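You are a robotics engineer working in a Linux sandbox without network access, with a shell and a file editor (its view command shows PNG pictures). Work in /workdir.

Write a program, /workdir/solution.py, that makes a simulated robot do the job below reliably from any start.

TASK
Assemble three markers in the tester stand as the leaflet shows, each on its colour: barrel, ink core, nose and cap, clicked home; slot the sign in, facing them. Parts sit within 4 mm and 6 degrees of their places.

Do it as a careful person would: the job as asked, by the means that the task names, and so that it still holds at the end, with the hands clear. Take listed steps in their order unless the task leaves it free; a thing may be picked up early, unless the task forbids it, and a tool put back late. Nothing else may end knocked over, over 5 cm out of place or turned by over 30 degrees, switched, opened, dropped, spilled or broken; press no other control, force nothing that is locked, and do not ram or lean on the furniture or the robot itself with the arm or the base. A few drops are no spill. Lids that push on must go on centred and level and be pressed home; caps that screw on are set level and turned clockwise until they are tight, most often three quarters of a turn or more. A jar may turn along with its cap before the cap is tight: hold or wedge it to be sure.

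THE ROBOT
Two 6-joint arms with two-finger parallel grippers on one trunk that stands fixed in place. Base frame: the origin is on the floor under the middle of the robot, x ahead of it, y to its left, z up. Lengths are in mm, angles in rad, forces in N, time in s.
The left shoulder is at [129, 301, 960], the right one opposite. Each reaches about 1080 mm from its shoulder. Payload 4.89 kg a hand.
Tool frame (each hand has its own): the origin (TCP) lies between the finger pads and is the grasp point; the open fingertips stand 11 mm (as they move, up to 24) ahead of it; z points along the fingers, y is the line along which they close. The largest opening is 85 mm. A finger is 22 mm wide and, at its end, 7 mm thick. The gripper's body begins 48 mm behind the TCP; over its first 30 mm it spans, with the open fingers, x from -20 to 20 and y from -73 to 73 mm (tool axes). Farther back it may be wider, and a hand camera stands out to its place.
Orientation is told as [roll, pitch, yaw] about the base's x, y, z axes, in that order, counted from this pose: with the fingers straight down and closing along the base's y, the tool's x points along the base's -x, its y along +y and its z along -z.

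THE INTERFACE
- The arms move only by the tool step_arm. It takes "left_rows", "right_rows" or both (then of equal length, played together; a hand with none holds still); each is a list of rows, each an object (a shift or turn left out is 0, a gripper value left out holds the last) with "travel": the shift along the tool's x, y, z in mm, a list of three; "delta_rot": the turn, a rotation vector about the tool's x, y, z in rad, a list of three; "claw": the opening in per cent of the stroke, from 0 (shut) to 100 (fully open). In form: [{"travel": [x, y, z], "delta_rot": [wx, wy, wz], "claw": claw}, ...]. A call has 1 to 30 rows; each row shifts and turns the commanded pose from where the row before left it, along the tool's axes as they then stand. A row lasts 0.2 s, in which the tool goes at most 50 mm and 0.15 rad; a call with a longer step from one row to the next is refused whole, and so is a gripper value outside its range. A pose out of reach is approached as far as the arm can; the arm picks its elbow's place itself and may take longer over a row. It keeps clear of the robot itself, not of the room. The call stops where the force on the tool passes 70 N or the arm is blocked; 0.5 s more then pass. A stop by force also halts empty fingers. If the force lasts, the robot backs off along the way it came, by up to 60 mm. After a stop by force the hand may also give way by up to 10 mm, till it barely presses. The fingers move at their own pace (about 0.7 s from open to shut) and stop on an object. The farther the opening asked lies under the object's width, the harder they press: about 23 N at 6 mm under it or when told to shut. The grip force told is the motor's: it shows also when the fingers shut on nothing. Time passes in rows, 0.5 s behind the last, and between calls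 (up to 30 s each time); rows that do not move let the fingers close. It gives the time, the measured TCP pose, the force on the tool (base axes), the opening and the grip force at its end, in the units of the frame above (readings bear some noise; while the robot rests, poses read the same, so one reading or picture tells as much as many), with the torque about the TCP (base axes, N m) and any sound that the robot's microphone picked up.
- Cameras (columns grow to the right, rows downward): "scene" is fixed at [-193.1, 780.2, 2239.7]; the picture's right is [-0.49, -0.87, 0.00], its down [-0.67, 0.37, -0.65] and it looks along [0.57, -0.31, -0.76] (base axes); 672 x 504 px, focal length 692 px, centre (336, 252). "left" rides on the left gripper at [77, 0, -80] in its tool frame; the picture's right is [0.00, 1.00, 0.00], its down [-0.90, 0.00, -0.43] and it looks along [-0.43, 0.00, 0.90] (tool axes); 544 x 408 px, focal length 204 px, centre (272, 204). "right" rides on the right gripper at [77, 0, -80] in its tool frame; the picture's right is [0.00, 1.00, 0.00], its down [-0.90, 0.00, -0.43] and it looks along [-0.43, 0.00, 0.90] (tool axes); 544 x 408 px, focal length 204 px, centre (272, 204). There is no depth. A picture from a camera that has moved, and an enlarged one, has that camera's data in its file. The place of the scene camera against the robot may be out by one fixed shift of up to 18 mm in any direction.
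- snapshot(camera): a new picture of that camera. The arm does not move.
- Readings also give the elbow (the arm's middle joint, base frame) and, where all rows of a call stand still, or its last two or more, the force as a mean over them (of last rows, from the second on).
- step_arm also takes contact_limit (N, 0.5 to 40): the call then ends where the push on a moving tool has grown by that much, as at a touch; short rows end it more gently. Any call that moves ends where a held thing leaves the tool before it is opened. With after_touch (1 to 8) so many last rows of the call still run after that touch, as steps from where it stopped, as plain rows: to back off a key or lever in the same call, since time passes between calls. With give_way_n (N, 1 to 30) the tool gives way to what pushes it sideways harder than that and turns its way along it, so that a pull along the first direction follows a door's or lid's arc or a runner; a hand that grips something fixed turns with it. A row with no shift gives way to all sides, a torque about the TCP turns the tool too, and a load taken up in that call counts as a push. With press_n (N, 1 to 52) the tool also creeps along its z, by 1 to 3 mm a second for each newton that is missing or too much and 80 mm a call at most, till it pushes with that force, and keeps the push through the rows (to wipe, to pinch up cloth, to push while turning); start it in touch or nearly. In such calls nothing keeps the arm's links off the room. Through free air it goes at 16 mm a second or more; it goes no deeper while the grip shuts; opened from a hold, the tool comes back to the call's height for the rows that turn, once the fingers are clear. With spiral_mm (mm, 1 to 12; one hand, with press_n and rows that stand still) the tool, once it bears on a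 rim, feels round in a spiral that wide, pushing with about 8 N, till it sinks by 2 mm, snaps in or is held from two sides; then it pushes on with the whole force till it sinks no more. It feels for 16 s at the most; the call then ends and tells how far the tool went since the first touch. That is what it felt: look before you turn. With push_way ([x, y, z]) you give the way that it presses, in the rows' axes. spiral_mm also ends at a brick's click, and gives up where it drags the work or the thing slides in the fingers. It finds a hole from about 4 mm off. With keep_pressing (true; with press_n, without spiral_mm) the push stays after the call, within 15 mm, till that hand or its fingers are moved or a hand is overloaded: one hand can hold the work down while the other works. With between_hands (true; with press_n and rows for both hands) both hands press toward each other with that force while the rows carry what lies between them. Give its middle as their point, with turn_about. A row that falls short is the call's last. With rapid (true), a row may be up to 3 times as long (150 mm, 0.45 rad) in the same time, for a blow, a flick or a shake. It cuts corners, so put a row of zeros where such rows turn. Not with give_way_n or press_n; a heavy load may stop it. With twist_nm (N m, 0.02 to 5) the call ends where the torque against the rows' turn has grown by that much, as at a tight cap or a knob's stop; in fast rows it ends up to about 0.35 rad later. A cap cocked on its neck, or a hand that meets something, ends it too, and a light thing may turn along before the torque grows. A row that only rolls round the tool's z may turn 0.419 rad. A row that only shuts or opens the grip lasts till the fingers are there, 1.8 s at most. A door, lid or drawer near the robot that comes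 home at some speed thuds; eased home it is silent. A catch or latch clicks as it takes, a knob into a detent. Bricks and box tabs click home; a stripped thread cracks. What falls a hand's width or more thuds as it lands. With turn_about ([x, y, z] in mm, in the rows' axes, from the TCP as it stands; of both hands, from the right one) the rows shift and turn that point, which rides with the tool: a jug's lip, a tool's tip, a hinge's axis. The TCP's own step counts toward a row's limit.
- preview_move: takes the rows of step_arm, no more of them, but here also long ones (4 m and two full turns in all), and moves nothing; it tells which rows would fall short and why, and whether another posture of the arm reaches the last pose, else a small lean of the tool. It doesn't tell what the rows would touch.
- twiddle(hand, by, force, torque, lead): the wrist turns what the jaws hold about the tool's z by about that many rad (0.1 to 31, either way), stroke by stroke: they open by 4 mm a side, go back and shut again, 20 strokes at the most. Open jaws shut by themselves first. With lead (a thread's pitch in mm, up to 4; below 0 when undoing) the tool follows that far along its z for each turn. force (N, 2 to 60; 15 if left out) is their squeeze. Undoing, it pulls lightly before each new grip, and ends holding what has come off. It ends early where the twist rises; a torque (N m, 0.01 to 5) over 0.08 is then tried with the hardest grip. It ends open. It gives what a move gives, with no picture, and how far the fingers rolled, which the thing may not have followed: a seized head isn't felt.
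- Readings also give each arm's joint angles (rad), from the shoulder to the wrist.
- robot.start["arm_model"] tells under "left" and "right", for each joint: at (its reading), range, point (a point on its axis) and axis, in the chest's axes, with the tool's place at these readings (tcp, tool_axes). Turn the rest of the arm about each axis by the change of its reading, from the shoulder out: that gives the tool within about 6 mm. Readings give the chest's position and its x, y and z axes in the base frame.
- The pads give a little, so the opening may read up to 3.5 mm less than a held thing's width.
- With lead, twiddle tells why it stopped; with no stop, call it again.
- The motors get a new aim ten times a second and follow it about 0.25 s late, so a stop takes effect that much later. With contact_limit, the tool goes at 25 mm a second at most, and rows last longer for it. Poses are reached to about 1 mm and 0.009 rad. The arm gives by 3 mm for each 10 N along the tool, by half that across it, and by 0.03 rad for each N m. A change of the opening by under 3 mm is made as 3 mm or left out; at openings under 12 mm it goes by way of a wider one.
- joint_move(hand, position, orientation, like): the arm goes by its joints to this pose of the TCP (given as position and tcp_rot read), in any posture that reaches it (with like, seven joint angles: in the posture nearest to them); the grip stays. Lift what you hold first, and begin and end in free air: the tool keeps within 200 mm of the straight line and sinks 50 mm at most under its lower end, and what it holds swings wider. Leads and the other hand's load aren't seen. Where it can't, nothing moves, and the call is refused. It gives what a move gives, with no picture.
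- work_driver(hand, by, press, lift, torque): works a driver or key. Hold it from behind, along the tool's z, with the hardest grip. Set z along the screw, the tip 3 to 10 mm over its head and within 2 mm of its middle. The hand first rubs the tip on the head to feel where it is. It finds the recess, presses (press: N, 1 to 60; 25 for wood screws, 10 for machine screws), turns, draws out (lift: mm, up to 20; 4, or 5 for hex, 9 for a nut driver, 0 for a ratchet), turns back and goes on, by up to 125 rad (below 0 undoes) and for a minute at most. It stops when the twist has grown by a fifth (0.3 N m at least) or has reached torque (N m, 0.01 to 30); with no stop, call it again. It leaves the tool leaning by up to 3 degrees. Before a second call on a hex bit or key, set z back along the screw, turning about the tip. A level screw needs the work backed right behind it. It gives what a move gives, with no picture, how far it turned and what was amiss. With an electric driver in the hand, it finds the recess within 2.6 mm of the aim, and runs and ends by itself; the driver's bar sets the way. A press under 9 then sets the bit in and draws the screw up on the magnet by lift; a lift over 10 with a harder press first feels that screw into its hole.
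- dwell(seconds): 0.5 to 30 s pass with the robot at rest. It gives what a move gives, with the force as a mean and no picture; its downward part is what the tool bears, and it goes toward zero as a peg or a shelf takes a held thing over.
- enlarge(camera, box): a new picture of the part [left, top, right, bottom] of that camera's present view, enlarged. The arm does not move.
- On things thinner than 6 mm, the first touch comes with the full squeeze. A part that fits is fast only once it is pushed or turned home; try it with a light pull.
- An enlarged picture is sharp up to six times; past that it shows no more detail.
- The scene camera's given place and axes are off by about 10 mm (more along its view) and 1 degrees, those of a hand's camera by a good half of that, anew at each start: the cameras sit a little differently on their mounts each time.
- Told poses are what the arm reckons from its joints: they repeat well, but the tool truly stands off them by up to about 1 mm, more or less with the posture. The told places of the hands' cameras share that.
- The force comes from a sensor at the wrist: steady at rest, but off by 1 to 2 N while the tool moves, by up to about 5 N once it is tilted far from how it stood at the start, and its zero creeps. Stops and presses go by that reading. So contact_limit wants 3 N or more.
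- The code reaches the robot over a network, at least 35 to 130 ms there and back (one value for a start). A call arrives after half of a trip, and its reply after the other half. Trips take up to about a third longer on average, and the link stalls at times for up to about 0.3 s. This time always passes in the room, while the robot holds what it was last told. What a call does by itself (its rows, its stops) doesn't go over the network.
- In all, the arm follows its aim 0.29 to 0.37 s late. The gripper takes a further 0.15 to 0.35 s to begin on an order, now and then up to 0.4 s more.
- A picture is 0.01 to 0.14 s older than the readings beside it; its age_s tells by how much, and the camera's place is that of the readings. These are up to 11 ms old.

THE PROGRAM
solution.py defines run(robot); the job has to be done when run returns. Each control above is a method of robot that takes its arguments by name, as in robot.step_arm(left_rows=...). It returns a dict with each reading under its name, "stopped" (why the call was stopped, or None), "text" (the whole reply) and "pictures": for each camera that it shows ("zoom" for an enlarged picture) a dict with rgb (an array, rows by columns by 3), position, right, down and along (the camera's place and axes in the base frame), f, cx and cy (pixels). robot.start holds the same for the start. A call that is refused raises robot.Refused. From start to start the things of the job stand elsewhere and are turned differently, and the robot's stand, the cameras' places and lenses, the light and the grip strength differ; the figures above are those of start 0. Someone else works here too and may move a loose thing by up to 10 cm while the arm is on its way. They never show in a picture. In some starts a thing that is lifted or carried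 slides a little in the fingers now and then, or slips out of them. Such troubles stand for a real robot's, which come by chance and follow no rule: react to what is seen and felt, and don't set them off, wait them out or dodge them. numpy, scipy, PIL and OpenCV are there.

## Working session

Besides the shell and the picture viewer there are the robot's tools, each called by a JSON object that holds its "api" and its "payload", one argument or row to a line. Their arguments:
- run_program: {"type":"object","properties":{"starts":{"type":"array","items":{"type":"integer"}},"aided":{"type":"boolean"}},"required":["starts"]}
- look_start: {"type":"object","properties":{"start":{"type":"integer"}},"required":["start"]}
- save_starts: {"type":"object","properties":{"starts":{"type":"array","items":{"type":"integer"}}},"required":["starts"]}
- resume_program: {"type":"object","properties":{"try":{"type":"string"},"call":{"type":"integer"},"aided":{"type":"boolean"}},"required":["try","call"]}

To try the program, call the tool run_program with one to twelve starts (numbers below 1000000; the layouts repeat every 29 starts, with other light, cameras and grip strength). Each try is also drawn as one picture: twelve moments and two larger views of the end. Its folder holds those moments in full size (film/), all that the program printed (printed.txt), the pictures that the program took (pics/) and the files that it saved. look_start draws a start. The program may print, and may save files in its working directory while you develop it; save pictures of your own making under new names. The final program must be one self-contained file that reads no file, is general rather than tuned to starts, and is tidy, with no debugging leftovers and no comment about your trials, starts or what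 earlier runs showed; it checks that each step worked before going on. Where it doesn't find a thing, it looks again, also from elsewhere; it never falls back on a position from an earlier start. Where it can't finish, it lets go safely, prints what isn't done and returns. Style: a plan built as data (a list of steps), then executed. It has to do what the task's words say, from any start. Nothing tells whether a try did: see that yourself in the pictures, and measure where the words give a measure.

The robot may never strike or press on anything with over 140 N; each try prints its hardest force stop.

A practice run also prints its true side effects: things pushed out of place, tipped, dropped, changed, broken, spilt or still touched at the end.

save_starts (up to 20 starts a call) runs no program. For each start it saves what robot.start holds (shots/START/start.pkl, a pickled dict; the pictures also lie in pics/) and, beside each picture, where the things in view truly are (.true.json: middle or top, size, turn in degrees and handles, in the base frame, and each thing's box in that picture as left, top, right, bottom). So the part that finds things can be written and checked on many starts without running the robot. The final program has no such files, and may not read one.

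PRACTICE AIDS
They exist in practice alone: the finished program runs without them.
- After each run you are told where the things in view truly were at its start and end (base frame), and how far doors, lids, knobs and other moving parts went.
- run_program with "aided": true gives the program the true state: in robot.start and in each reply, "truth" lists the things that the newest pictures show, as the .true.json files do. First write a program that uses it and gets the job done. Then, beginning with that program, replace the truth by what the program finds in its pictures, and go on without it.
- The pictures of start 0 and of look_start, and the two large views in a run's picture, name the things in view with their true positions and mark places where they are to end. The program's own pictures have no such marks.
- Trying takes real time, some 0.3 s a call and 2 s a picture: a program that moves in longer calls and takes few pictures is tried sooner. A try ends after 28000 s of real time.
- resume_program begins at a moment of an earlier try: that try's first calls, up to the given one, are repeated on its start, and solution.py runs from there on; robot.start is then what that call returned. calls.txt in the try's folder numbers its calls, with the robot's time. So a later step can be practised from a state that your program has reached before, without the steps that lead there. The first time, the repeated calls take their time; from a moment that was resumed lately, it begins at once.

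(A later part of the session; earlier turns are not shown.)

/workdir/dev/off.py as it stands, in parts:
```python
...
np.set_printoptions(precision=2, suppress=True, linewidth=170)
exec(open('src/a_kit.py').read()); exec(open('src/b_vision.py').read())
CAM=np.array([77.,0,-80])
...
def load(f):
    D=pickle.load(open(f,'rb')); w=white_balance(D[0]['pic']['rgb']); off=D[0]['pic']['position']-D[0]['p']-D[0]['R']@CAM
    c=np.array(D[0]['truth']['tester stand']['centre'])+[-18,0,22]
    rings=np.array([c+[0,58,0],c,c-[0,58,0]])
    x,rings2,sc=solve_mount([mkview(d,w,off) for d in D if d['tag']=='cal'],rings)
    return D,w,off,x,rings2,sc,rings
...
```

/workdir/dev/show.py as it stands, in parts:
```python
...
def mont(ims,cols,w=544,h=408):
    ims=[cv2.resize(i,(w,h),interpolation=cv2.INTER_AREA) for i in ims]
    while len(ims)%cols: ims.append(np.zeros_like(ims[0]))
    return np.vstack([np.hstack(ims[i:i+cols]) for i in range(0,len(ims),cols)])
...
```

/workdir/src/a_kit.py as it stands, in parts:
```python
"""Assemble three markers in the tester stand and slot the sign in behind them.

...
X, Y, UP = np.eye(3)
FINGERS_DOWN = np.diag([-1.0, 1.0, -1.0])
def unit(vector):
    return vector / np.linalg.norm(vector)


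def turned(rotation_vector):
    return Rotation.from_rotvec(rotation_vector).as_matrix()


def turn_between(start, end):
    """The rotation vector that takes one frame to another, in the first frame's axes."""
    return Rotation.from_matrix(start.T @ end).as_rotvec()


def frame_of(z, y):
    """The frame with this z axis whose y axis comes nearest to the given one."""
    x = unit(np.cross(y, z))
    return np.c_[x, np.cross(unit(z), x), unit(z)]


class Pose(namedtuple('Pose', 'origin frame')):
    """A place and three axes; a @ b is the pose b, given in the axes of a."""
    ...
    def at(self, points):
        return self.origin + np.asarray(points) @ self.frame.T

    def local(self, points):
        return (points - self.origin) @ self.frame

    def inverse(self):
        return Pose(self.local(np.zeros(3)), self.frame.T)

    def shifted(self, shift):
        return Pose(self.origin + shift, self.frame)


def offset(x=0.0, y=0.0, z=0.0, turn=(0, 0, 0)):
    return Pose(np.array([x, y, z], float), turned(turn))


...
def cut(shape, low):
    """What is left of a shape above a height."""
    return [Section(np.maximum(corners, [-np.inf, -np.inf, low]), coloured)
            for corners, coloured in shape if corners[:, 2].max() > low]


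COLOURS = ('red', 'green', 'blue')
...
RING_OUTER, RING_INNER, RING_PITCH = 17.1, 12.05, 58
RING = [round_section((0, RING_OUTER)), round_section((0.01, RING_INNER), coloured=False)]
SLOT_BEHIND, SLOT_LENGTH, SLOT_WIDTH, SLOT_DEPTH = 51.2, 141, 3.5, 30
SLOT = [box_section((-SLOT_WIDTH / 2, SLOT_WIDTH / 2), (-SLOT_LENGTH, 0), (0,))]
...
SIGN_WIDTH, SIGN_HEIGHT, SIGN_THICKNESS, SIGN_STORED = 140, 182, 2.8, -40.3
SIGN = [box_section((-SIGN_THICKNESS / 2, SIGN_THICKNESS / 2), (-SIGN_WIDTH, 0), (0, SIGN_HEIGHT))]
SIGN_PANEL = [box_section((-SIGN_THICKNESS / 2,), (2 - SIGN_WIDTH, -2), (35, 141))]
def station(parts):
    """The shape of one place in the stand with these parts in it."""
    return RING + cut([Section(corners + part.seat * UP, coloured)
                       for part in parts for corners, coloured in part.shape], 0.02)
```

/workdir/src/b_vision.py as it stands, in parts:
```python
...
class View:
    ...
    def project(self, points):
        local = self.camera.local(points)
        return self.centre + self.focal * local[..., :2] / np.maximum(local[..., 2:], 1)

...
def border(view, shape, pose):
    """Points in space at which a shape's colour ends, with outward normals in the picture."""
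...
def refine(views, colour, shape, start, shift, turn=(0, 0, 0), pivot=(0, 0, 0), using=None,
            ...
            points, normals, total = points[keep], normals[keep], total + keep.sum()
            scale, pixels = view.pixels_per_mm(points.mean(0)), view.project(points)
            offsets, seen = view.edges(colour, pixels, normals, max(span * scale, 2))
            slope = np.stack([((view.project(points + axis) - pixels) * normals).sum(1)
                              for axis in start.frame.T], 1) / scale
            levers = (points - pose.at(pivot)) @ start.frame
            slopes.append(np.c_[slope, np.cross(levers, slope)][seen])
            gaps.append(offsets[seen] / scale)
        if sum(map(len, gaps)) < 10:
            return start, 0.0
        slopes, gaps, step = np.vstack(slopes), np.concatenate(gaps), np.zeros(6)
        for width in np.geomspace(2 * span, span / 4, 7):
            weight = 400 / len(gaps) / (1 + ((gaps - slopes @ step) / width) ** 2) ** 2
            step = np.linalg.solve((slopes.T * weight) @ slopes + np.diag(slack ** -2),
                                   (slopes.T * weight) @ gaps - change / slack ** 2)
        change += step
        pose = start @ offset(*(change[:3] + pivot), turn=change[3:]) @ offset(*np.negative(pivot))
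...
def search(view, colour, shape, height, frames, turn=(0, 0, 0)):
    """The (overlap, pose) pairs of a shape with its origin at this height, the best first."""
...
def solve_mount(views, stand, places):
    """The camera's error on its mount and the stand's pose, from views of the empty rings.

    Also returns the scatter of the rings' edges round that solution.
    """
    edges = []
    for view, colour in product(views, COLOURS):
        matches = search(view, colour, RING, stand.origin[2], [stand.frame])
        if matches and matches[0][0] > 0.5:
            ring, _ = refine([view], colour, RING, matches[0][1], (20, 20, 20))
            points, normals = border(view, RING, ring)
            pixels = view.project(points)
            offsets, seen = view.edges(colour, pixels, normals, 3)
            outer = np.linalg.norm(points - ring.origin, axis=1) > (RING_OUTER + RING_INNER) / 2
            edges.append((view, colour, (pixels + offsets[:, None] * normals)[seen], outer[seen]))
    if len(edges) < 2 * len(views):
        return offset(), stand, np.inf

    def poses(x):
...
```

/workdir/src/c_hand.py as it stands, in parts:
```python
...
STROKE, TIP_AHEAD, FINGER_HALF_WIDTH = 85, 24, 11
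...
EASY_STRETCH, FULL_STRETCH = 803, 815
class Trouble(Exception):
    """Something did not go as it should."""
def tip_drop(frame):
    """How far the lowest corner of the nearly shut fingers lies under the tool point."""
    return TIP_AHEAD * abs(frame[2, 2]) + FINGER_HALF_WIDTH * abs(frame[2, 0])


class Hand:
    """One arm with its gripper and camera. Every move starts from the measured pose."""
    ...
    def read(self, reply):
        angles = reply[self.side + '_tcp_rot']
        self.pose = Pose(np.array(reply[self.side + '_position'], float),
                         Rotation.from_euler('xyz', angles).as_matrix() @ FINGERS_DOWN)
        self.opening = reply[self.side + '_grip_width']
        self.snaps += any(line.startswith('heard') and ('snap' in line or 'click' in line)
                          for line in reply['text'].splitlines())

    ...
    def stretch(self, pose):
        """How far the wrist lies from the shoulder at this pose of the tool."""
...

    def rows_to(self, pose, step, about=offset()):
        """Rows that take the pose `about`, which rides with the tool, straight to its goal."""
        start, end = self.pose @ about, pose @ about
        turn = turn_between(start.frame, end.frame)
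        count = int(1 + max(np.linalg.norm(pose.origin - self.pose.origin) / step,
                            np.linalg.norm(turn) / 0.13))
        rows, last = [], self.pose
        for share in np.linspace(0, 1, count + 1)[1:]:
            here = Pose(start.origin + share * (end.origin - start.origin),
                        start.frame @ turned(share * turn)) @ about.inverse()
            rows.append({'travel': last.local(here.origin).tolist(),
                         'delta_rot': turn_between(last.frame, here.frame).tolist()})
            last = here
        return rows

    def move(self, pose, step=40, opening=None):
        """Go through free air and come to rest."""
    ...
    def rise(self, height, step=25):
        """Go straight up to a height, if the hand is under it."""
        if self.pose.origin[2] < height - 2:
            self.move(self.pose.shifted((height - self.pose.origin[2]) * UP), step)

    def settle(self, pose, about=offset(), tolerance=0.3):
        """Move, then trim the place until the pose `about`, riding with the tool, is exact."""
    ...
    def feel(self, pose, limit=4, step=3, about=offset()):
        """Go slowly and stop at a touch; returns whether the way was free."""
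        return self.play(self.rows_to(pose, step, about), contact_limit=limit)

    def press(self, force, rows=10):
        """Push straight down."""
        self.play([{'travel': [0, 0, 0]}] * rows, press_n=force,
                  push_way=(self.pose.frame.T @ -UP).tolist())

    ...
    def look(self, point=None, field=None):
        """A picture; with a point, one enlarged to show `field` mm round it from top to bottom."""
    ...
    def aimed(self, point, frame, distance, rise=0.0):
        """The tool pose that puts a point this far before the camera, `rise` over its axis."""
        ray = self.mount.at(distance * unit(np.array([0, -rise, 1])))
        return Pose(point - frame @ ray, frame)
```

```bash
cd /workdir && python - <<'E'
s=open('src/b_vision.py').read()
s=s.replace("""        if matches and matches[0][0] > 0.5:
            ring, _ = refine([view], colour, RING, matches[0][1], (20, 20, 20))
""","""        if not matches:
            continue
        ring, share = refine([view], colour, RING, matches[0][1], (20, 20, 20))
        if share > 0.6:
""").replace("if sum(map(len, gaps)) < 10:","if sum(map(len, gaps)) < 3:")
open('src/b_vision.py','w').write(s)
s=open('src/c_hand.py').read()
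s=s.replace('''    def rows_to(''','''    def reachable(self, pose):
        """The pose, drawn towards the shoulder as far as the arm needs."""
        while self.stretch(pose) > EASY_STRETCH:
            pose = pose.shifted(10 * unit(self.shoulder - pose.origin) * [1, 1, 0])
        return pose

    def rows_to(''')
open('src/c_hand.py','w').write(s)
E
cat > src/d_job.py <<'E'
# ------------------------------------------------------------------ the job

# Heights of the tool point over the stand's top: clear of the sign, and for looking round.
CRUISE, LOOKOUT = 185, 250
# Where to look for the stand, from the left shoulder, and for other things, from the stand.
STAND_LOOKOUTS = [(600, -120, 100), (720, -120, 100), (600, -400, 100), (600, 160, 100), (400, -120, 100)]
KIT_LOOKOUTS = [(-90, 240), (-90, -240), (-90, 0), (-230, 150), (-230, -150), (40, 200), (40, -200),
                (-90, 450), (-90, -450), (-330, 0)]
# Views of the rings for the camera's mount: turn of the tool, distance, shift along the row.
MOUNT_VIEWS = [((0, 0, 0), 280, 110), ((0, 0, 0), 280, -110), ((0, 0, 0), 190, 0),
               ((0, 0, 1.4), 200, 0), ((0, 0, -1.4), 200, 0), ((0, -0.4, 0), 190, 0),
               ((0.25, 0, 0), 190, 0)]
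# Where to try in turn when a part does not go in at the place that was measured.
NUDGES = [(0, 0), (0, 0), (0.9, 0), (-0.9, 0), (0, 0.9), (0, -0.9), (1.8, 0), (-1.8, 0),
          (1.2, 1.2), (-1.2, -1.2), (1.2, -1.2), (-1.2, 1.2)]
SIGN_NUDGES = [0, 0, 0.6, -0.6, 1.2, -1.2, 1.8, -1.8]


class Lost(Trouble):
    """The thing is not in the fingers, or not where it was put."""


class Job:
    def __init__(self, robot):
        self.hand, self.spare_hand = Hand(robot, 'left'), Hand(robot, 'right')
        self.stand = None                       # the stand's pose
        self.places = {}                        # each ring's place along the stand
        self.fitted = {colour: [] for colour in COLOURS}
        self.overviews = []
        self.hold = None                        # the held thing's pose in the tool's axes
        self.taken_at = None                    # the tool's pose when it was taken

    # -------------------------------------------------------------- looking round

    def level(self, height):
        return self.stand.origin[2] + height

    def at_level(self, pose, height):
        return pose.shifted((self.level(height) - pose.origin[2]) * UP)

    def place(self, colour):
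        return self.stand @ offset(y=self.places[colour])

    def travel(self, pose, opening=None):
        """Go to a pose by way of a height that clears the kit."""
        self.hand.rise(min(self.level(CRUISE), pose.origin[2]))
        self.hand.move(pose, opening=opening)

    def overview(self, point):
        """A wide picture from over a point."""
        over = self.at_level(Pose(point, self.stand.frame @ FINGERS_DOWN), LOOKOUT)
        self.travel(self.hand.reachable(over), None if self.hold else STROKE)
        return self.hand.look(point, 340)

    def look_round(self, near):
        """Wide pictures of the table, from the places nearest to a point onwards."""
        points = [self.stand.at((x, y, -30)) for x, y in KIT_LOOKOUTS]
        if near is not None:
            points = [near] + sorted(points, key=lambda point: np.linalg.norm(point - near))
        return map(self.overview, points)

    def spot_stand(self, view, height):
        """Take the stand's pose from a view, if three places stand in a row in it."""
        options = [[pose.origin for score, pose
                    in search(view, colour, station(self.fitted[colour]), height, [np.eye(3)])[:4]
                    if score > 0.45] for colour in COLOURS]
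        for rings in map(np.array, product(*options)):
            middle = rings.mean(0)
            frame = frame_of(UP, np.linalg.svd(rings - middle)[2][0])
            if frame[:, 0] @ (middle - self.hand.shoulder) < 0:
                frame = frame @ turned(np.pi * UP)
            across, along, _ = ((rings - middle) @ frame).T
            if np.abs(across).max() < 4 and np.abs(np.sort(along) / RING_PITCH - [-1, 0, 1]).max() < 0.12:
                if self.stand is None:
                    eye = view.camera.origin
                    middle = eye + (middle - eye) * 2 * RING_PITCH / np.ptp(along)
                self.stand = Pose(middle, frame)
                self.places = dict(zip(COLOURS, np.round(along / RING_PITCH) * RING_PITCH))
                return True
        return False

    def find_stand_again(self):
        for view in self.look_round(self.stand.origin - 50 * self.stand.frame[:, 0]):
            if self.spot_stand(view, self.level(0)):
                return
        raise Trouble('the stand is not to be seen')

    def measure_place(self, colour):
        """The pose of what stands in a place, with the stand's pose brought up to date."""
        shape, guess = station(self.fitted[colour]), self.place(colour)
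        top = max(corners[:, 2].max() for corners, _ in shape)
        view = self.hand.look(guess.at(top / 2 * UP), 60 + top / 3)
        ring, share = refine([view], colour, shape, guess, (6, 6, 0), spans=(6, 3, 1),
                             using=lambda p: np.hypot(p[:, 0], p[:, 1]) > RING_OUTER - 1)
        if share < 0.6:
            return None
        self.stand = self.stand.shifted(ring.origin - guess.origin)
        if not self.fitted[colour]:
            return ring
        return refine([view], colour, shape, ring, (0.6, 0.6, 0.3), (0.01, 0.01, 0),
                      using=lambda p: p[:, 2] > 35, spans=(2.5, 1))[0]

    # -------------------------------------------------------------- getting ready

    def park(self):
        """Take the right hand out of the way."""
        spare = self.spare_hand
        spare.move(Pose(spare.shoulder + [390, -30, 140], FINGERS_DOWN))

    def find_stand(self):
        hand = self.hand
        for spot in STAND_LOOKOUTS:
            hand.rise(hand.shoulder[2] + spot[2])
            hand.move(Pose(hand.shoulder + spot, FINGERS_DOWN), opening=STROKE)
            ahead = hand.pose.origin + [120, 0, -260]
            view = hand.look(ahead, 400)
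            if any(self.spot_stand(view, view.camera.origin[2] - depth)
                   for depth in (340, 290, 400, 250, 470)):
                return
        raise Trouble('the stand is not to be seen')

    def calibrate(self):
        """Find how the camera sits on the hand, and the stand's exact pose with it."""
        hand = self.hand
        for _ in range(3):
            views = []
            for turn, distance, shift in MOUNT_VIEWS:
                frame = self.stand.frame @ turned(turn) @ FINGERS_DOWN
                hand.move(hand.reachable(hand.aimed(self.stand.at(shift * Y), frame, distance)))
                views.append(hand.look(self.stand.origin, 170))
            error, stand, scatter = solve_mount(views, self.stand, self.places)
            if scatter < 0.6:
                hand.mount, self.stand = hand.mount @ error, stand
                return
            self.find_stand_again()
        raise Trouble('the views of the rings do not agree')

    # -------------------------------------------------------------- markers

    def spot_part(self, view, part, colour):
        """Where a view shows this part standing in the kit, or None."""
        matches = {kind.name: search(view, colour, cut(kind.shape, kind.hidden),
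                                     self.level(kind.stored), [self.stand.frame]) for kind in PARTS}
        for score, pose in matches[part.name]:
            rival = max(other_score for found in matches.values() for other_score, other in found
                        if np.linalg.norm(other.origin - pose.origin) < 40)
            if score > 0.7 and score >= rival:
                return pose
        return None

    def sightings(self, part, colour):
        """Places at which a part is seen: in the wide pictures at hand, then in new ones."""
        last = None
        for view in self.overviews[::-1]:
            last = self.spot_part(view, part, colour)
            if last:
                yield last
                self.overviews = []
                break
        for view in self.look_round(last.origin if last else None):
            self.overviews.append(view)
            pose = self.spot_part(view, part, colour)
            if pose:
                yield pose

    def carry_height(self, part):
        """The height of a carried part's foot: clear of the markers as far as they are built."""
        return part.seat + part.length + 20

    def grip_for(self, part, pose, colour):
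        """The tool's pose in the part's axes, leaning as little as the reach allows."""
        hover = self.place(colour) @ offset(x=8, z=self.carry_height(part))
        for lean in np.arange(0, 0.75, 0.05):
            frame = turned(-lean * Y) @ FINGERS_DOWN
            grip = Pose(np.array([-15 * np.sin(lean), 0, part.tips + tip_drop(frame)]), frame)
            if max(self.hand.stretch(self.at_level(pose @ grip, CRUISE)),
                   self.hand.stretch(hover @ grip)) < EASY_STRETCH:
                return grip
        return None

    def take(self, part, colour, pose):
        """Pick a standing part up after two closer looks; returns whether it is held."""
        hand = self.hand
        grip = self.grip_for(part, pose, colour)
        if grip is None:
            return False
        hand.rise(self.level(CRUISE))
        hand.move(self.at_level(pose @ grip, CRUISE), opening=part.width + 20)
        pose = self.spot_part(hand.look(pose.at(part.length / 2 * UP), 120), part, colour)
        if pose is None:
            return False
        hand.move((pose @ grip).shifted((part.length - part.tips + 16) * UP))
        view = hand.look(pose.at(0.6 * part.length * UP), 75)
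        pose, share = refine([view], colour, cut(part.shape, part.hidden), pose, (4, 4, 0.3),
                             (0.003, 0.003, 0), part.length * UP,
                             using=lambda p: p[:, 2] > 1.2 * part.hidden - 1)
        if share < 0.6 or not hand.feel(pose @ grip, limit=6, step=5):
            return False
        hand.settle(pose @ grip, tolerance=0.6)
        hand.grip(0)
        if abs(hand.opening - part.width) > 3.5:
            hand.grip(part.width + 20)
            return False
        self.hold, self.taken_at = hand.pose.inverse() @ pose, hand.pose
        hand.move(hand.pose.shifted(25 * UP), step=10)
        return True

    def check_held(self, width):
        if self.hand.opening < 0.6 * width:
            self.hold = None
            raise Lost('it slipped out of the fingers')

    def measure_hold(self, part, colour):
        """Bring the part's pose in the fingers up to date."""
        self.check_held(part.width)
        guess = self.hand.pose @ self.hold
        view = self.hand.look(guess.at(0.55 * part.length * UP), 50 + part.length / 3)
        pivot = (part.tips + 10) * UP
        pose, share = refine([view], colour, part.shape, guess, (3, 2, 3), (0.003, 0.02, 0), pivot)
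        if share < 0.7:
            for drop, tilt in product((0, 10), (-0.3, -0.1, 0.1, 0.3)):
                start = guess @ offset(z=pivot[2] - drop, turn=tilt * Y) @ offset(z=-pivot[2])
                other, other_share = refine([view], colour, part.shape, start, (8, 2, 10),
                                            (0.003, 0.2, 0), pivot, spans=(8, 4, 2, 1))
                if other_share > share + 0.05:
                    pose, share = other, other_share
        self.hold = self.hand.pose.inverse() @ pose

    def foot_height(self):
        return self.hand.pose.at(self.hold.origin)[2] - self.level(0)

    def hover(self, part, colour, height):
        """Hold the part over its place and measure both; returns the point of entry."""
        for _ in range(3):
            tool = self.place(colour) @ offset(x=8, z=height) @ self.hold.inverse()
            self.hand.rise(tool.origin[2])
            self.hand.move(tool)
            self.measure_hold(part, colour)
            target = self.measure_place(colour)
            if target:
                return Pose(target.at(part.entry * UP), self.stand.frame)
            self.find_stand_again()
            height = self.carry_height(part)
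        raise Trouble('its place in the stand is not to be made out')

    def lower_in(self, part, entry):
        """Lower the part from a point of entry; returns whether it went all the way."""
        hand = self.hand
        hand.settle(entry.shifted(2.5 * UP) @ self.hold.inverse(), self.hold)
        tips = hand.pose.origin[2] - tip_drop(hand.pose.frame) - self.level(self.foot_height())
        goal = part.seat - 1.5 if part.click else max(part.seat - 1.5, part.entry + 2.5 - tips)
        for force in (0, 8):
            if force:
                hand.press(force, rows=4)
            hand.feel(hand.pose.shifted(min(goal - self.foot_height(), -0.1) * UP))
            self.check_held(part.width)
            if self.foot_height() < goal + 5:
                return True
        return False

    def let_go(self, width):
        self.hand.grip(width + 20)
        self.hold = None

    def click_home(self, part, entry, snaps):
        """Press a part on till it snaps: held, and if need be with the fingertips on top."""
        hand = self.hand
        if hand.snaps == snaps:
            hand.press(part.click)
        self.let_go(part.width)
        for force in (part.click + 4, part.click + 12):
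            if hand.snaps == snaps:
                hand.rise(self.level(part.seat + part.length + TIP_AHEAD + 10))
                above = offset(z=part.seat - part.entry + part.ledge + TIP_AHEAD + 4)
                hand.settle(entry @ above @ Pose(np.zeros(3), FINGERS_DOWN))
                hand.grip(0)
                hand.press(force)
                self.let_go(part.width)
        if hand.snaps == snaps:
            raise Trouble('it does not click home')

    def is_seated(self, part, colour):
        """Whether a slanting look shows the part at its height on the parts before it."""
        hand = self.hand
        before = [p for p in self.fitted[colour] if p is not part]
        shape, top = station(before + [part]), part.seat + part.length
        hand.rise(self.level(self.carry_height(part) + TIP_AHEAD))
        hand.move(self.place(colour) @ Pose(np.array([-40, 0, top + 20 + TIP_AHEAD]), FINGERS_DOWN),
                  opening=STROKE)
        view = hand.look(self.place(colour).at(0.6 * top * UP), 60 + top / 2)
        below, _ = refine([view], colour, shape, self.place(colour), (3, 3, 0),
                          using=lambda p: (35 < p[:, 2]) & (p[:, 2] < 47) if before else p[:, 2] < 0.015)
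        pose, share = refine([view], colour, shape, below, (0.05, 1, 10), spans=(5, 2, 1),
                             using=lambda p: p[:, 2] > max(part.entry + 3, top - 15))
        return share > 0.5 and abs(pose.origin[2] - below.origin[2]) < 4

    def insert(self, part, colour):
        snaps = self.hand.snaps
        self.hand.rise(self.hand.pose.origin[2] + self.carry_height(part) - self.foot_height())
        entry = self.hover(part, colour, self.carry_height(part))
        for nudge in NUDGES:
            if any(nudge) or abs(self.foot_height() - part.entry - 35) > 15:
                entry = self.hover(part, colour, part.entry + 35)
            if self.lower_in(part, entry @ offset(*nudge)):
                break
        else:
            raise Trouble('it does not go into its place')
        if part.click:
            self.click_home(part, entry, snaps)
        else:
            self.let_go(part.width)

    def fit(self, part, colour):
        """Fetch one part and seat it in the place of its colour."""
        for _ in range(4):
            if not any(self.take(part, colour, pose) for pose in self.sightings(part, colour)):
                raise Trouble('it is nowhere to be taken')
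            try:
                self.insert(part, colour)
            except Lost as trouble:
                print(f'{colour} {part.name}: {trouble}')
            if self.is_seated(part, colour):
                self.fitted[colour].append(part)
                return
        raise Trouble('it does not stay in its place')

    # -------------------------------------------------------------- the sign

    def measure_sign(self, guess):
        """The sign's pose from two views of its yellow panel, or None."""
        middle, views = guess.at((0, -SIGN_WIDTH / 2, 90)), []
        for swing in (0.45, -0.45):
            frame = guess.frame @ turned(swing * UP) @ turned(-0.55 * Y) @ FINGERS_DOWN
            self.travel(self.hand.reachable(self.hand.aimed(middle, frame, 320, rise=0.25)), STROKE)
            views.append(self.hand.look(middle, 170))
        pose, share = refine(views, 'yellow', SIGN_PANEL, guess, (10, 10, 1), (0.01, 0.1, 0.1),
                             guess.local(middle), spans=(12, 6, 3, 1))
        return pose if share > 0.7 else None

    def find_sign(self):
        frames = [self.stand.frame @ turned(yaw * UP) for yaw in (0, -0.4, 0.4)]
        for views in (self.overviews[::-1], self.look_round(None)):
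            for view in views:
                matches = search(view, 'yellow', SIGN_PANEL, self.level(SIGN_STORED), frames, (0, 0.05, 0.3))
                pose = matches and matches[0][0] > 0.55 and self.measure_sign(matches[0][1])
                if pose:
                    return pose
        raise Trouble('the sign is not to be seen')

    def slot(self):
        """The left end of the slot."""
        return self.stand @ offset(SLOT_BEHIND, SLOT_LENGTH / 2)

    def take_sign(self):
        """Take the sign by its upper left corner, with the tool slanting to suit the reach."""
        hand = self.hand
        pose = self.find_sign()
        grips = [Pose(np.array([0, -20, SIGN_HEIGHT - 35.0]), turned(-slant * X) @ frame_of(-UP, X))
                 for slant in np.arange(0.1, 0.45, 0.05)]
        grip = min(grips, key=lambda g: max(hand.stretch(pose @ offset(z=30) @ g),
                                            hand.stretch(self.slot() @ offset(turn=-0.02 * Y) @ g)))
        hand.move(pose @ offset(-40, -70, 80) @ grip, opening=34)
        hand.move(pose @ offset(0, -70, 75) @ grip)
        if not hand.feel(pose @ grip, limit=5, step=5):
            raise Trouble('the fingers do not get round the sign')
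        hand.settle(pose @ grip, tolerance=0.4)
        hand.grip(0)
        held = hand.pose.inverse() @ pose
        self.hold = Pose(held.origin * [1, 0, 1], frame_of(held.frame[:, 2] * [1, 0, 1], held.frame[:, 1] * [1, 0, 1]))
        self.taken_at = hand.pose
        self.check_held(SIGN_THICKNESS)
        hand.move(hand.pose.shifted(30 * pose.frame[:, 2]), step=8)

    def hover_sign(self):
        """Hold the sign before the slot and measure both; returns the slot's left end."""
        hand = self.hand
        hand.move(self.slot() @ offset(-9, -3, 12, turn=-0.04 * Y) @ self.hold.inverse(), step=25)
        self.check_held(SIGN_THICKNESS)
        view = hand.look(self.slot().at((-4, -8, 0)), 60)
        slot, share = refine([view], 'black', SLOT, self.slot(), (3, 3, 0), using=lambda p: p[:, 1] > -20,
                             spans=(3, 1.5, 1))
        sign, sides = refine([view], 'white', SIGN, hand.pose @ self.hold, (2, 0, 0), spans=(3, 1),
                         using=lambda p: (p[:, 1] > -0.1) & (p[:, 2] > 1) & (p[:, 2] < 30))
        sign, end = refine([view], 'white', SIGN, sign, (0, 20, 0), spans=(12, 2),
                         using=lambda p: (p[:, 1] > -0.1) & (p[:, 2] < 0.1))
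        self.hold = hand.pose.inverse() @ sign
        return slot

    def lower_sign(self, slot):
        """Dip the left corner into the slot, draw it to the end, level the sign and sink it."""
        hand = self.hand

        def tool(inside, height, roll):
            return slot @ offset(0, -inside, height, turn=(-roll, -0.02, 0)) @ self.hold.inverse()

        hand.settle(tool(2.5, 2, 0.05), self.hold, tolerance=0.25)
        way = [(2.5, -4, 0.05), (0.2, -4, 0.05), (0.2, -6, 0), (0.4, -SLOT_DEPTH - 1.5, 0)]
        for inside, height, roll in way:
            hand.feel(tool(inside, height, roll), limit=4, step=2, about=self.hold)
            self.check_held(SIGN_THICKNESS)
            if self.foot_height() > height + (4 if height < -10 else 2):
                return False
        return True

    def slot_sign(self):
        hand = self.hand
        self.take_sign()
        lifted = hand.pose @ self.hold
        hand.move(self.at_level(lifted @ offset(-5, -35), 14) @ self.hold.inverse(), step=15)
        for nudge in SIGN_NUDGES:
            if self.lower_sign(self.hover_sign() @ offset(nudge)):
                break
            hand.move(hand.pose.shifted((8 - self.foot_height()) * UP), step=5)
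        else:
            raise Trouble('it does not go into the slot')
        hand.grip(25)
        self.hold = None
        hand.move(hand.reachable(hand.pose @ offset(z=-30)), step=15)
        hand.move(hand.reachable(hand.pose.shifted(45 * UP)), step=15)

    # -------------------------------------------------------------- the end

    def put_down(self):
        """Set what is held down where it was taken, and open the fingers."""
        hand = self.hand
        height = max(self.level(CRUISE), self.taken_at.origin[2])
        hand.move(hand.reachable(hand.pose.shifted(max(height - hand.pose.origin[2], 0) * UP)))
        hand.move(hand.reachable(self.taken_at.shifted((height - self.taken_at.origin[2]) * UP)))
        hand.feel(self.taken_at, step=5)
        self.let_go(hand.opening)

    def withdraw(self):
        hand = self.hand
        if self.stand is not None:
            hand.move(hand.reachable(self.at_level(hand.pose, LOOKOUT)))
            back = Pose(self.stand.at((-250, 0, LOOKOUT)), self.stand.frame @ FINGERS_DOWN)
            hand.move(hand.reachable(back), opening=STROKE)


Step = namedtuple('Step', 'what action arguments', defaults=((),))

PLAN = [
    Step('park the right hand', Job.park),
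    Step('find the stand', Job.find_stand),
    Step('calibrate the camera on the rings', Job.calibrate),
    *(Step(f'fit the {colour} {part.name}', Job.fit, (part, colour))
      for part in PARTS for colour in COLOURS),
    Step('slot the sign in', Job.slot_sign),
]


def run(robot):
    job = Job(robot)
    for number, step in enumerate(PLAN):
        try:
            step.action(job, *step.arguments)
        except (Trouble, robot.Refused) as trouble:
            print(f'Could not {step.what}: {trouble}.')
            print('Not done: ' + '; '.join(later.what for later in PLAN[number:]) + '.')
            break
    else:
        print('All steps done.')
    try:
        if job.hold:
            job.put_down()
        job.withdraw()
    except (Trouble, robot.Refused) as trouble:
        print(f'Could not clear the hand: {trouble}.')
E
cat > src/z_debug.py <<'E'


# ================= debug wrapper (development only) =================
import functools, pickle, sys, time
np.set_printoptions(precision=2, suppress=True, linewidth=200)
_LOG=open('log.txt','w',buffering=1); _VIEWS=[]; _T=[0]; _N=[0]; _TRUTH={}
def _log(*a): print('%6.1f #%d'%(_T[0],_N[0]),*a,file=_LOG)
_read=Hand.read
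def _r(self,reply):
    _read(self,reply); _T[0]=reply['time_s']; self.F=np.array(reply[self.side+'_wrist_force']); self.gf=reply[self.side+'_grip_force']
    ex=[l[:220] for l in reply['text'].split('\n') if not l.startswith(('time_s','left_','right_','chest','left joints','right joints')) and 'changed by as much' not in l and l.strip()]
    if ex and reply['time_s']>0: _log('   TEXT',ex)
Hand.read=_r
_refine=refine
def refine(views,colour,shape,start,*a,**k):
    pose,share=_refine(views,colour,shape,start,*a,**k); who=sys._getframe(1).f_code.co_name
    if who not in('search','solve_mount'):
        _log('    refine',who,colour,'d',start.local(pose.origin),'deg',np.degrees(turn_between(start.frame,pose.frame)),'share %.2f'%share,'at',pose.origin)
        for v in views:
            if hasattr(v,'marks'): v.marks.append((who,v.project(border(v,shape,pose)[0])))
    return pose,share
_look=Hand.look
def _l(self,*a,**k):
    v=_look(self,*a,**k); v.marks=[]; v.who=sys._getframe(1).f_code.co_name; v.n=len(_VIEWS); _VIEWS.append((v.who,_N[0],np.clip(v.rgb,0,255).astype('uint8'),tuple(v.camera),v.focal,v.centre,v.marks,tuple(self.pose))); _log('   look',v.n,v.who); return v
Hand.look=_l
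def _wrap(cls,name,after):
    f=getattr(cls,name)
    @functools.wraps(f)
    def g(self,*a,**k):
        r=f(self,*a,**k); _log('  ',name,after(self,r,*a,**k)); return r
    setattr(cls,name,g)
_wrap(Hand,'feel',lambda s,r,p,*a,**k:'%s err %s F %s w %.1f'%(r,s.pose.origin-p.origin,s.F,s.opening))
_wrap(Hand,'press',lambda s,r,f,*a,**k:'%s z %.1f F %s snaps %d'%(f,s.pose.origin[2],s.F,s.snaps))
_wrap(Hand,'grip',lambda s,r,o:'%s w %.1f f %.1f'%(o,s.opening,s.gf))
_wrap(Hand,'settle',lambda s,r,p,about=offset(),**k:'err %s deg %s stretch %.0f'%(s.pose.at(about.origin)-p.at(about.origin),np.degrees(turn_between(p.frame,s.pose.frame)),s.stretch(p)))
_wrap(Job,'lower_in',lambda s,r,part,e:'%s %s foot %.1f'%(part.name,r,s.foot_height()))
_wrap(Job,'lower_sign',lambda s,r,e:'%s foot %.1f'%(r,s.foot_height()))
_wrap(Job,'is_seated',lambda s,r,part,c:'%s %s %s'%(c,part.name,r))
_wrap(Job,'take',lambda s,r,part,c,p:'%s %s %s'%(c,part.name,r))
_wrap(Job,'spot_part',lambda s,r,v,part,c:'%s %s view %d %s'%(c,part.name,v.n,r.origin if r else None))
_wrap(Job,'spot_stand',lambda s,r,v,h:'%s %s'%(r,s.stand.origin if r else h))
_solve=solve_mount
def solve_mount(*a):
    r=_solve(*a); _log('mount',r[0].origin,np.degrees(turn_between(np.eye(3),r[0].frame)),'stand',r[1].origin,np.degrees(turn_between(np.eye(3),r[1].frame)),'scatter %.2f'%r[2]); return r
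class _Robot:
    def __init__(s,r): s._r=r; s.start=r.start; s.Refused=r.Refused
    def __getattr__(s,n):
        f=getattr(s._r,n)
        def g(**k):
            _N[0]+=1; r=f(**k)
            for t in r.get('truth',[]):
                o=_TRUTH.get(t['name'])
                if o and np.abs(np.array(o['centre'])-t['centre']).max()>1.5: _log('      TRUTH',t['name'],t['centre'],t['tilt'],t['yaw'])
                _TRUTH[t['name']]=t
            return r
        return g
_run=run
def run(robot):
    try: _run(_Robot(robot))
    finally: pickle.dump(_VIEWS,open('views.pkl','wb'))
E
cat > build.sh <<'E'
#!/bin/sh
cd /workdir
cat src/a_kit.py src/b_vision.py src/c_hand.py src/d_job.py > solution.py
[ "$1" = final ] || cat src/z_debug.py $1 >> solution.py
python -m py_compile solution.py && wc -l solution.py
E
chmod +x build.sh; ./build.sh
```

```text
1027 solution.py
```

{"api": "run_program", "payload": {
  "starts": [1]
}}

```text
start 1: the program ran to its end; ended at 112 s after 71 calls; force stops 0; side effects: none; picture: runs/012_start1/film.png
truly, at the start (base frame, mm): red marker barrel middle [820.0, 550.0, 796.0], turned -90.0 degrees; red ink core middle [745.0, 630.0, 800.0], turned -90.0 degrees; green marker barrel middle [670.0, 550.0, 796.0], turned -90.0 degrees; green ink core middle [820.0, 630.0, 800.0], turned -90.0 degrees; blue marker barrel middle [745.0, 550.0, 796.0], turned -90.0 degrees; blue ink core middle [670.0, 630.0, 800.0], turned -90.0 degrees; tester sign middle [896.0, 577.0, 844.0], turned -90.0 degrees; red marker nose middle [820.0, 150.0, 783.0], turned -90.0 degrees; red jumbo cap middle [670.0, 70.0, 782.0], turned -90.0 degrees; green marker nose middle [745.0, 150.0, 783.0], turned -90.0 degrees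; green jumbo cap middle [820.0, 70.0, 782.0], turned -90.0 degrees; blue marker nose middle [670.0, 150.0, 783.0], turned -90.0 degrees; blue jumbo cap middle [745.0, 70.0, 782.0], turned -90.0 degrees
truly, at the end (base frame, mm): red marker barrel middle [844.0, 407.0, 806.0], turned -90.0 degrees; red ink core middle [745.0, 630.0, 800.0], turned -90.0 degrees; green marker barrel middle [670.0, 550.0, 796.0], turned -90.0 degrees; green ink core middle [820.0, 630.0, 800.0], turned -90.0 degrees; blue marker barrel middle [745.0, 550.0, 796.0], turned -90.0 degrees; blue ink core middle [670.0, 630.0, 800.0], turned -90.0 degrees; tester sign middle [896.0, 577.0, 844.0], turned -90.0 degrees; red marker nose middle [820.0, 150.0, 783.0], turned -90.0 degrees; red jumbo cap middle [670.0, 70.0, 782.0], turned -90.0 degrees; green marker nose middle [745.0, 150.0, 783.0], turned -90.0 degrees; green jumbo cap middle [820.0, 70.0, 782.0], turned -90.0 degrees; blue marker nose middle [670.0, 150.0, 783.0], turned -90.0 degrees; blue jumbo cap middle [745.0, 70.0, 782.0], turned -90.0 degrees; marker kit board middle [785.0, 350.0, 757.0], turned -90.0 degrees; tester stand middle [863.0, 350.0, 771.0], turned -90.0 degrees
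Could not fit the green barrel: it is nowhere to be taken.
Not done: fit the green barrel; fit the blue barrel; fit the red ink core; fit the green ink core; fit the blue ink core; fit the red nose; fit the green nose; fit the blue nose; fit the red cap; fit the green cap; fit the blue cap; slot the sign in.
```

```bash
cd /workdir && cat > dev/vw.py <<'E'
import pickle,sys,numpy as np,cv2,glob
sys.path.insert(0,'dev'); from show import mont
d=glob.glob('runs/'+sys.argv[1]+'*')[0]; V=pickle.load(open(d+'/views.pkl','rb')); N=len(V); idx=eval(sys.argv[2]); cols=int(sys.argv[3]) if len(sys.argv)>3 else 3; w=int(sys.argv[4]) if len(sys.argv)>4 else 480
ims=[]
for i in idx:
    who,n,rgb,cam,f,c,marks,pose=V[i]; im=np.clip(rgb*1.3,0,255).astype('uint8')
    for k,(m,px) in enumerate(marks):
        for u,v in px: im[int(round(v)),int(round(u))]=[(255,255,0),(255,0,255),(0,255,255)][k%3]
    cv2.putText(im,'%d %s #%d'%(i%N,who,n),(3,18),0,0.6,(255,255,0),1); ims.append(im)
cv2.imwrite('v/a.png',mont(ims,cols,w,w*3//4)[...,::-1])
E
cat runs/012_start1/log.txt | cut -c1-190; python dev/vw.py 012 "range(8,N)" 4 400
```

```text
   8.3 #4    look 0 find_stand
   8.3 #4    spot_stand True [854.23 350.56 779.56]
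  11.0 #6    look 1 calibrate
  13.4 #8    look 2 calibrate
  15.5 #10    look 3 calibrate
  18.9 #12    look 4 calibrate
  24.6 #14    look 5 calibrate
  28.2 #16    look 6 calibrate
  30.3 #18    look 7 calibrate
  30.3 #18 mount [  0.8   -0.29 -17.78] [ 0.24 -0.07  0.45] stand [844.46 350.33 794.33] [0.   0.   0.06] scatter 0.24
  35.6 #21    look 8 overview
  35.6 #21    spot_part red barrel view 8 [819.88 550.81 754.73]
  37.5 #23    look 9 take
  37.5 #23    spot_part red barrel view 9 [819.68 550.37 754.73]
  39.4 #25    look 10 take
  39.4 #25     refine take red d [0.17 0.14 0.1 ] deg [ 0.03 -0.01  0.  ] share 0.97 at [819.85 550.51 754.84]
  42.1 #26    feel True err [0.26 0.14 0.56] F [-0.2  0.1 -0.1] w 41.3
  43.5 #27    settle err [ 0.26  0.34 -0.54] deg [-0.08 -0.16  0.  ] stretch 670
  45.0 #28    grip 0 w 20.8 f 35.7
  46.8 #29    take red barrel True
  50.7 #32    look 11 measure_hold
  50.7 #32     refine measure_hold red d [0.14 0.04 0.4 ] deg [ 0.   -0.19  0.  ] share 0.85 at [851.89 408.55 871.14]
  50.7 #33    look 12 measure_place
  50.7 #33     refine measure_place red d [-0.26  0.2  -0.  ] deg [0. 0. 0.] share 1.00 at [844.14 408.53 794.33]
  52.4 #35    look 13 measure_hold
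  52.4 #35     refine measure_hold red d [ 0.02 -0.05  0.01] deg [-0.01 -0.02  0.  ] share 0.86 at [852.77 408.61 828.95]
  52.4 #36    look 14 measure_place
  52.4 #36     refine measure_place red d [ 0.37 -0.01 -0.  ] deg [ 0.  0. -0.] share 0.86 at [844.51 408.52 794.33]
  62.6 #43    settle err [-0.06  0.5  -0.38] deg [-0.32  0.25  0.33] stretch 693
  66.2 #44    feel False err [-0.3  -0.9   2.32] F [-0.2  0.1  0.6] w 20.8
  66.2 #44    lower_in barrel True foot -29.2
  67.7 #45    grip 41 w 40.6 f 0.1
  71.5 #48    look 15 is_seated
  71.5 #48     refine is_seated red d [ 0.03 -0.18  0.  ] deg [ 0. -0.  0.] share 0.72 at [844.54 408.34 794.33]
  71.5 #48     refine is_seated red d [-0.   -0.71  1.74] deg [ 0. -0.  0.] share 0.70 at [844.54 407.63 796.07]
  71.5 #48    is_seated red barrel True
  71.5 #48    spot_part green barrel view 8 None
  75.8 #51    look 16 overview
  75.8 #51    spot_part green barrel view 16 None
  79.5 #53    look 17 overview
  79.5 #53    spot_part green barrel view 17 None
  82.0 #55    look 18 overview
  82.0 #55    spot_part green barrel view 18 None
  84.5 #57    look 19 overview
  84.5 #57    spot_part green barrel view 19 None
  87.3 #59    look 20 overview
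  87.3 #59    spot_part green barrel view 20 None
  91.0 #61    look 21 overview
  91.0 #61    spot_part green barrel view 21 None
  94.3 #63    look 22 overview
  94.3 #63    spot_part green barrel view 22 None
  99.0 #65    look 23 overview
  99.0 #65    spot_part green barrel view 23 None
 104.9 #67    look 24 overview
 104.9 #67    spot_part green barrel view 24 None
 108.8 #69    look 25 overview
 108.8 #69    spot_part green barrel view 25 None
```

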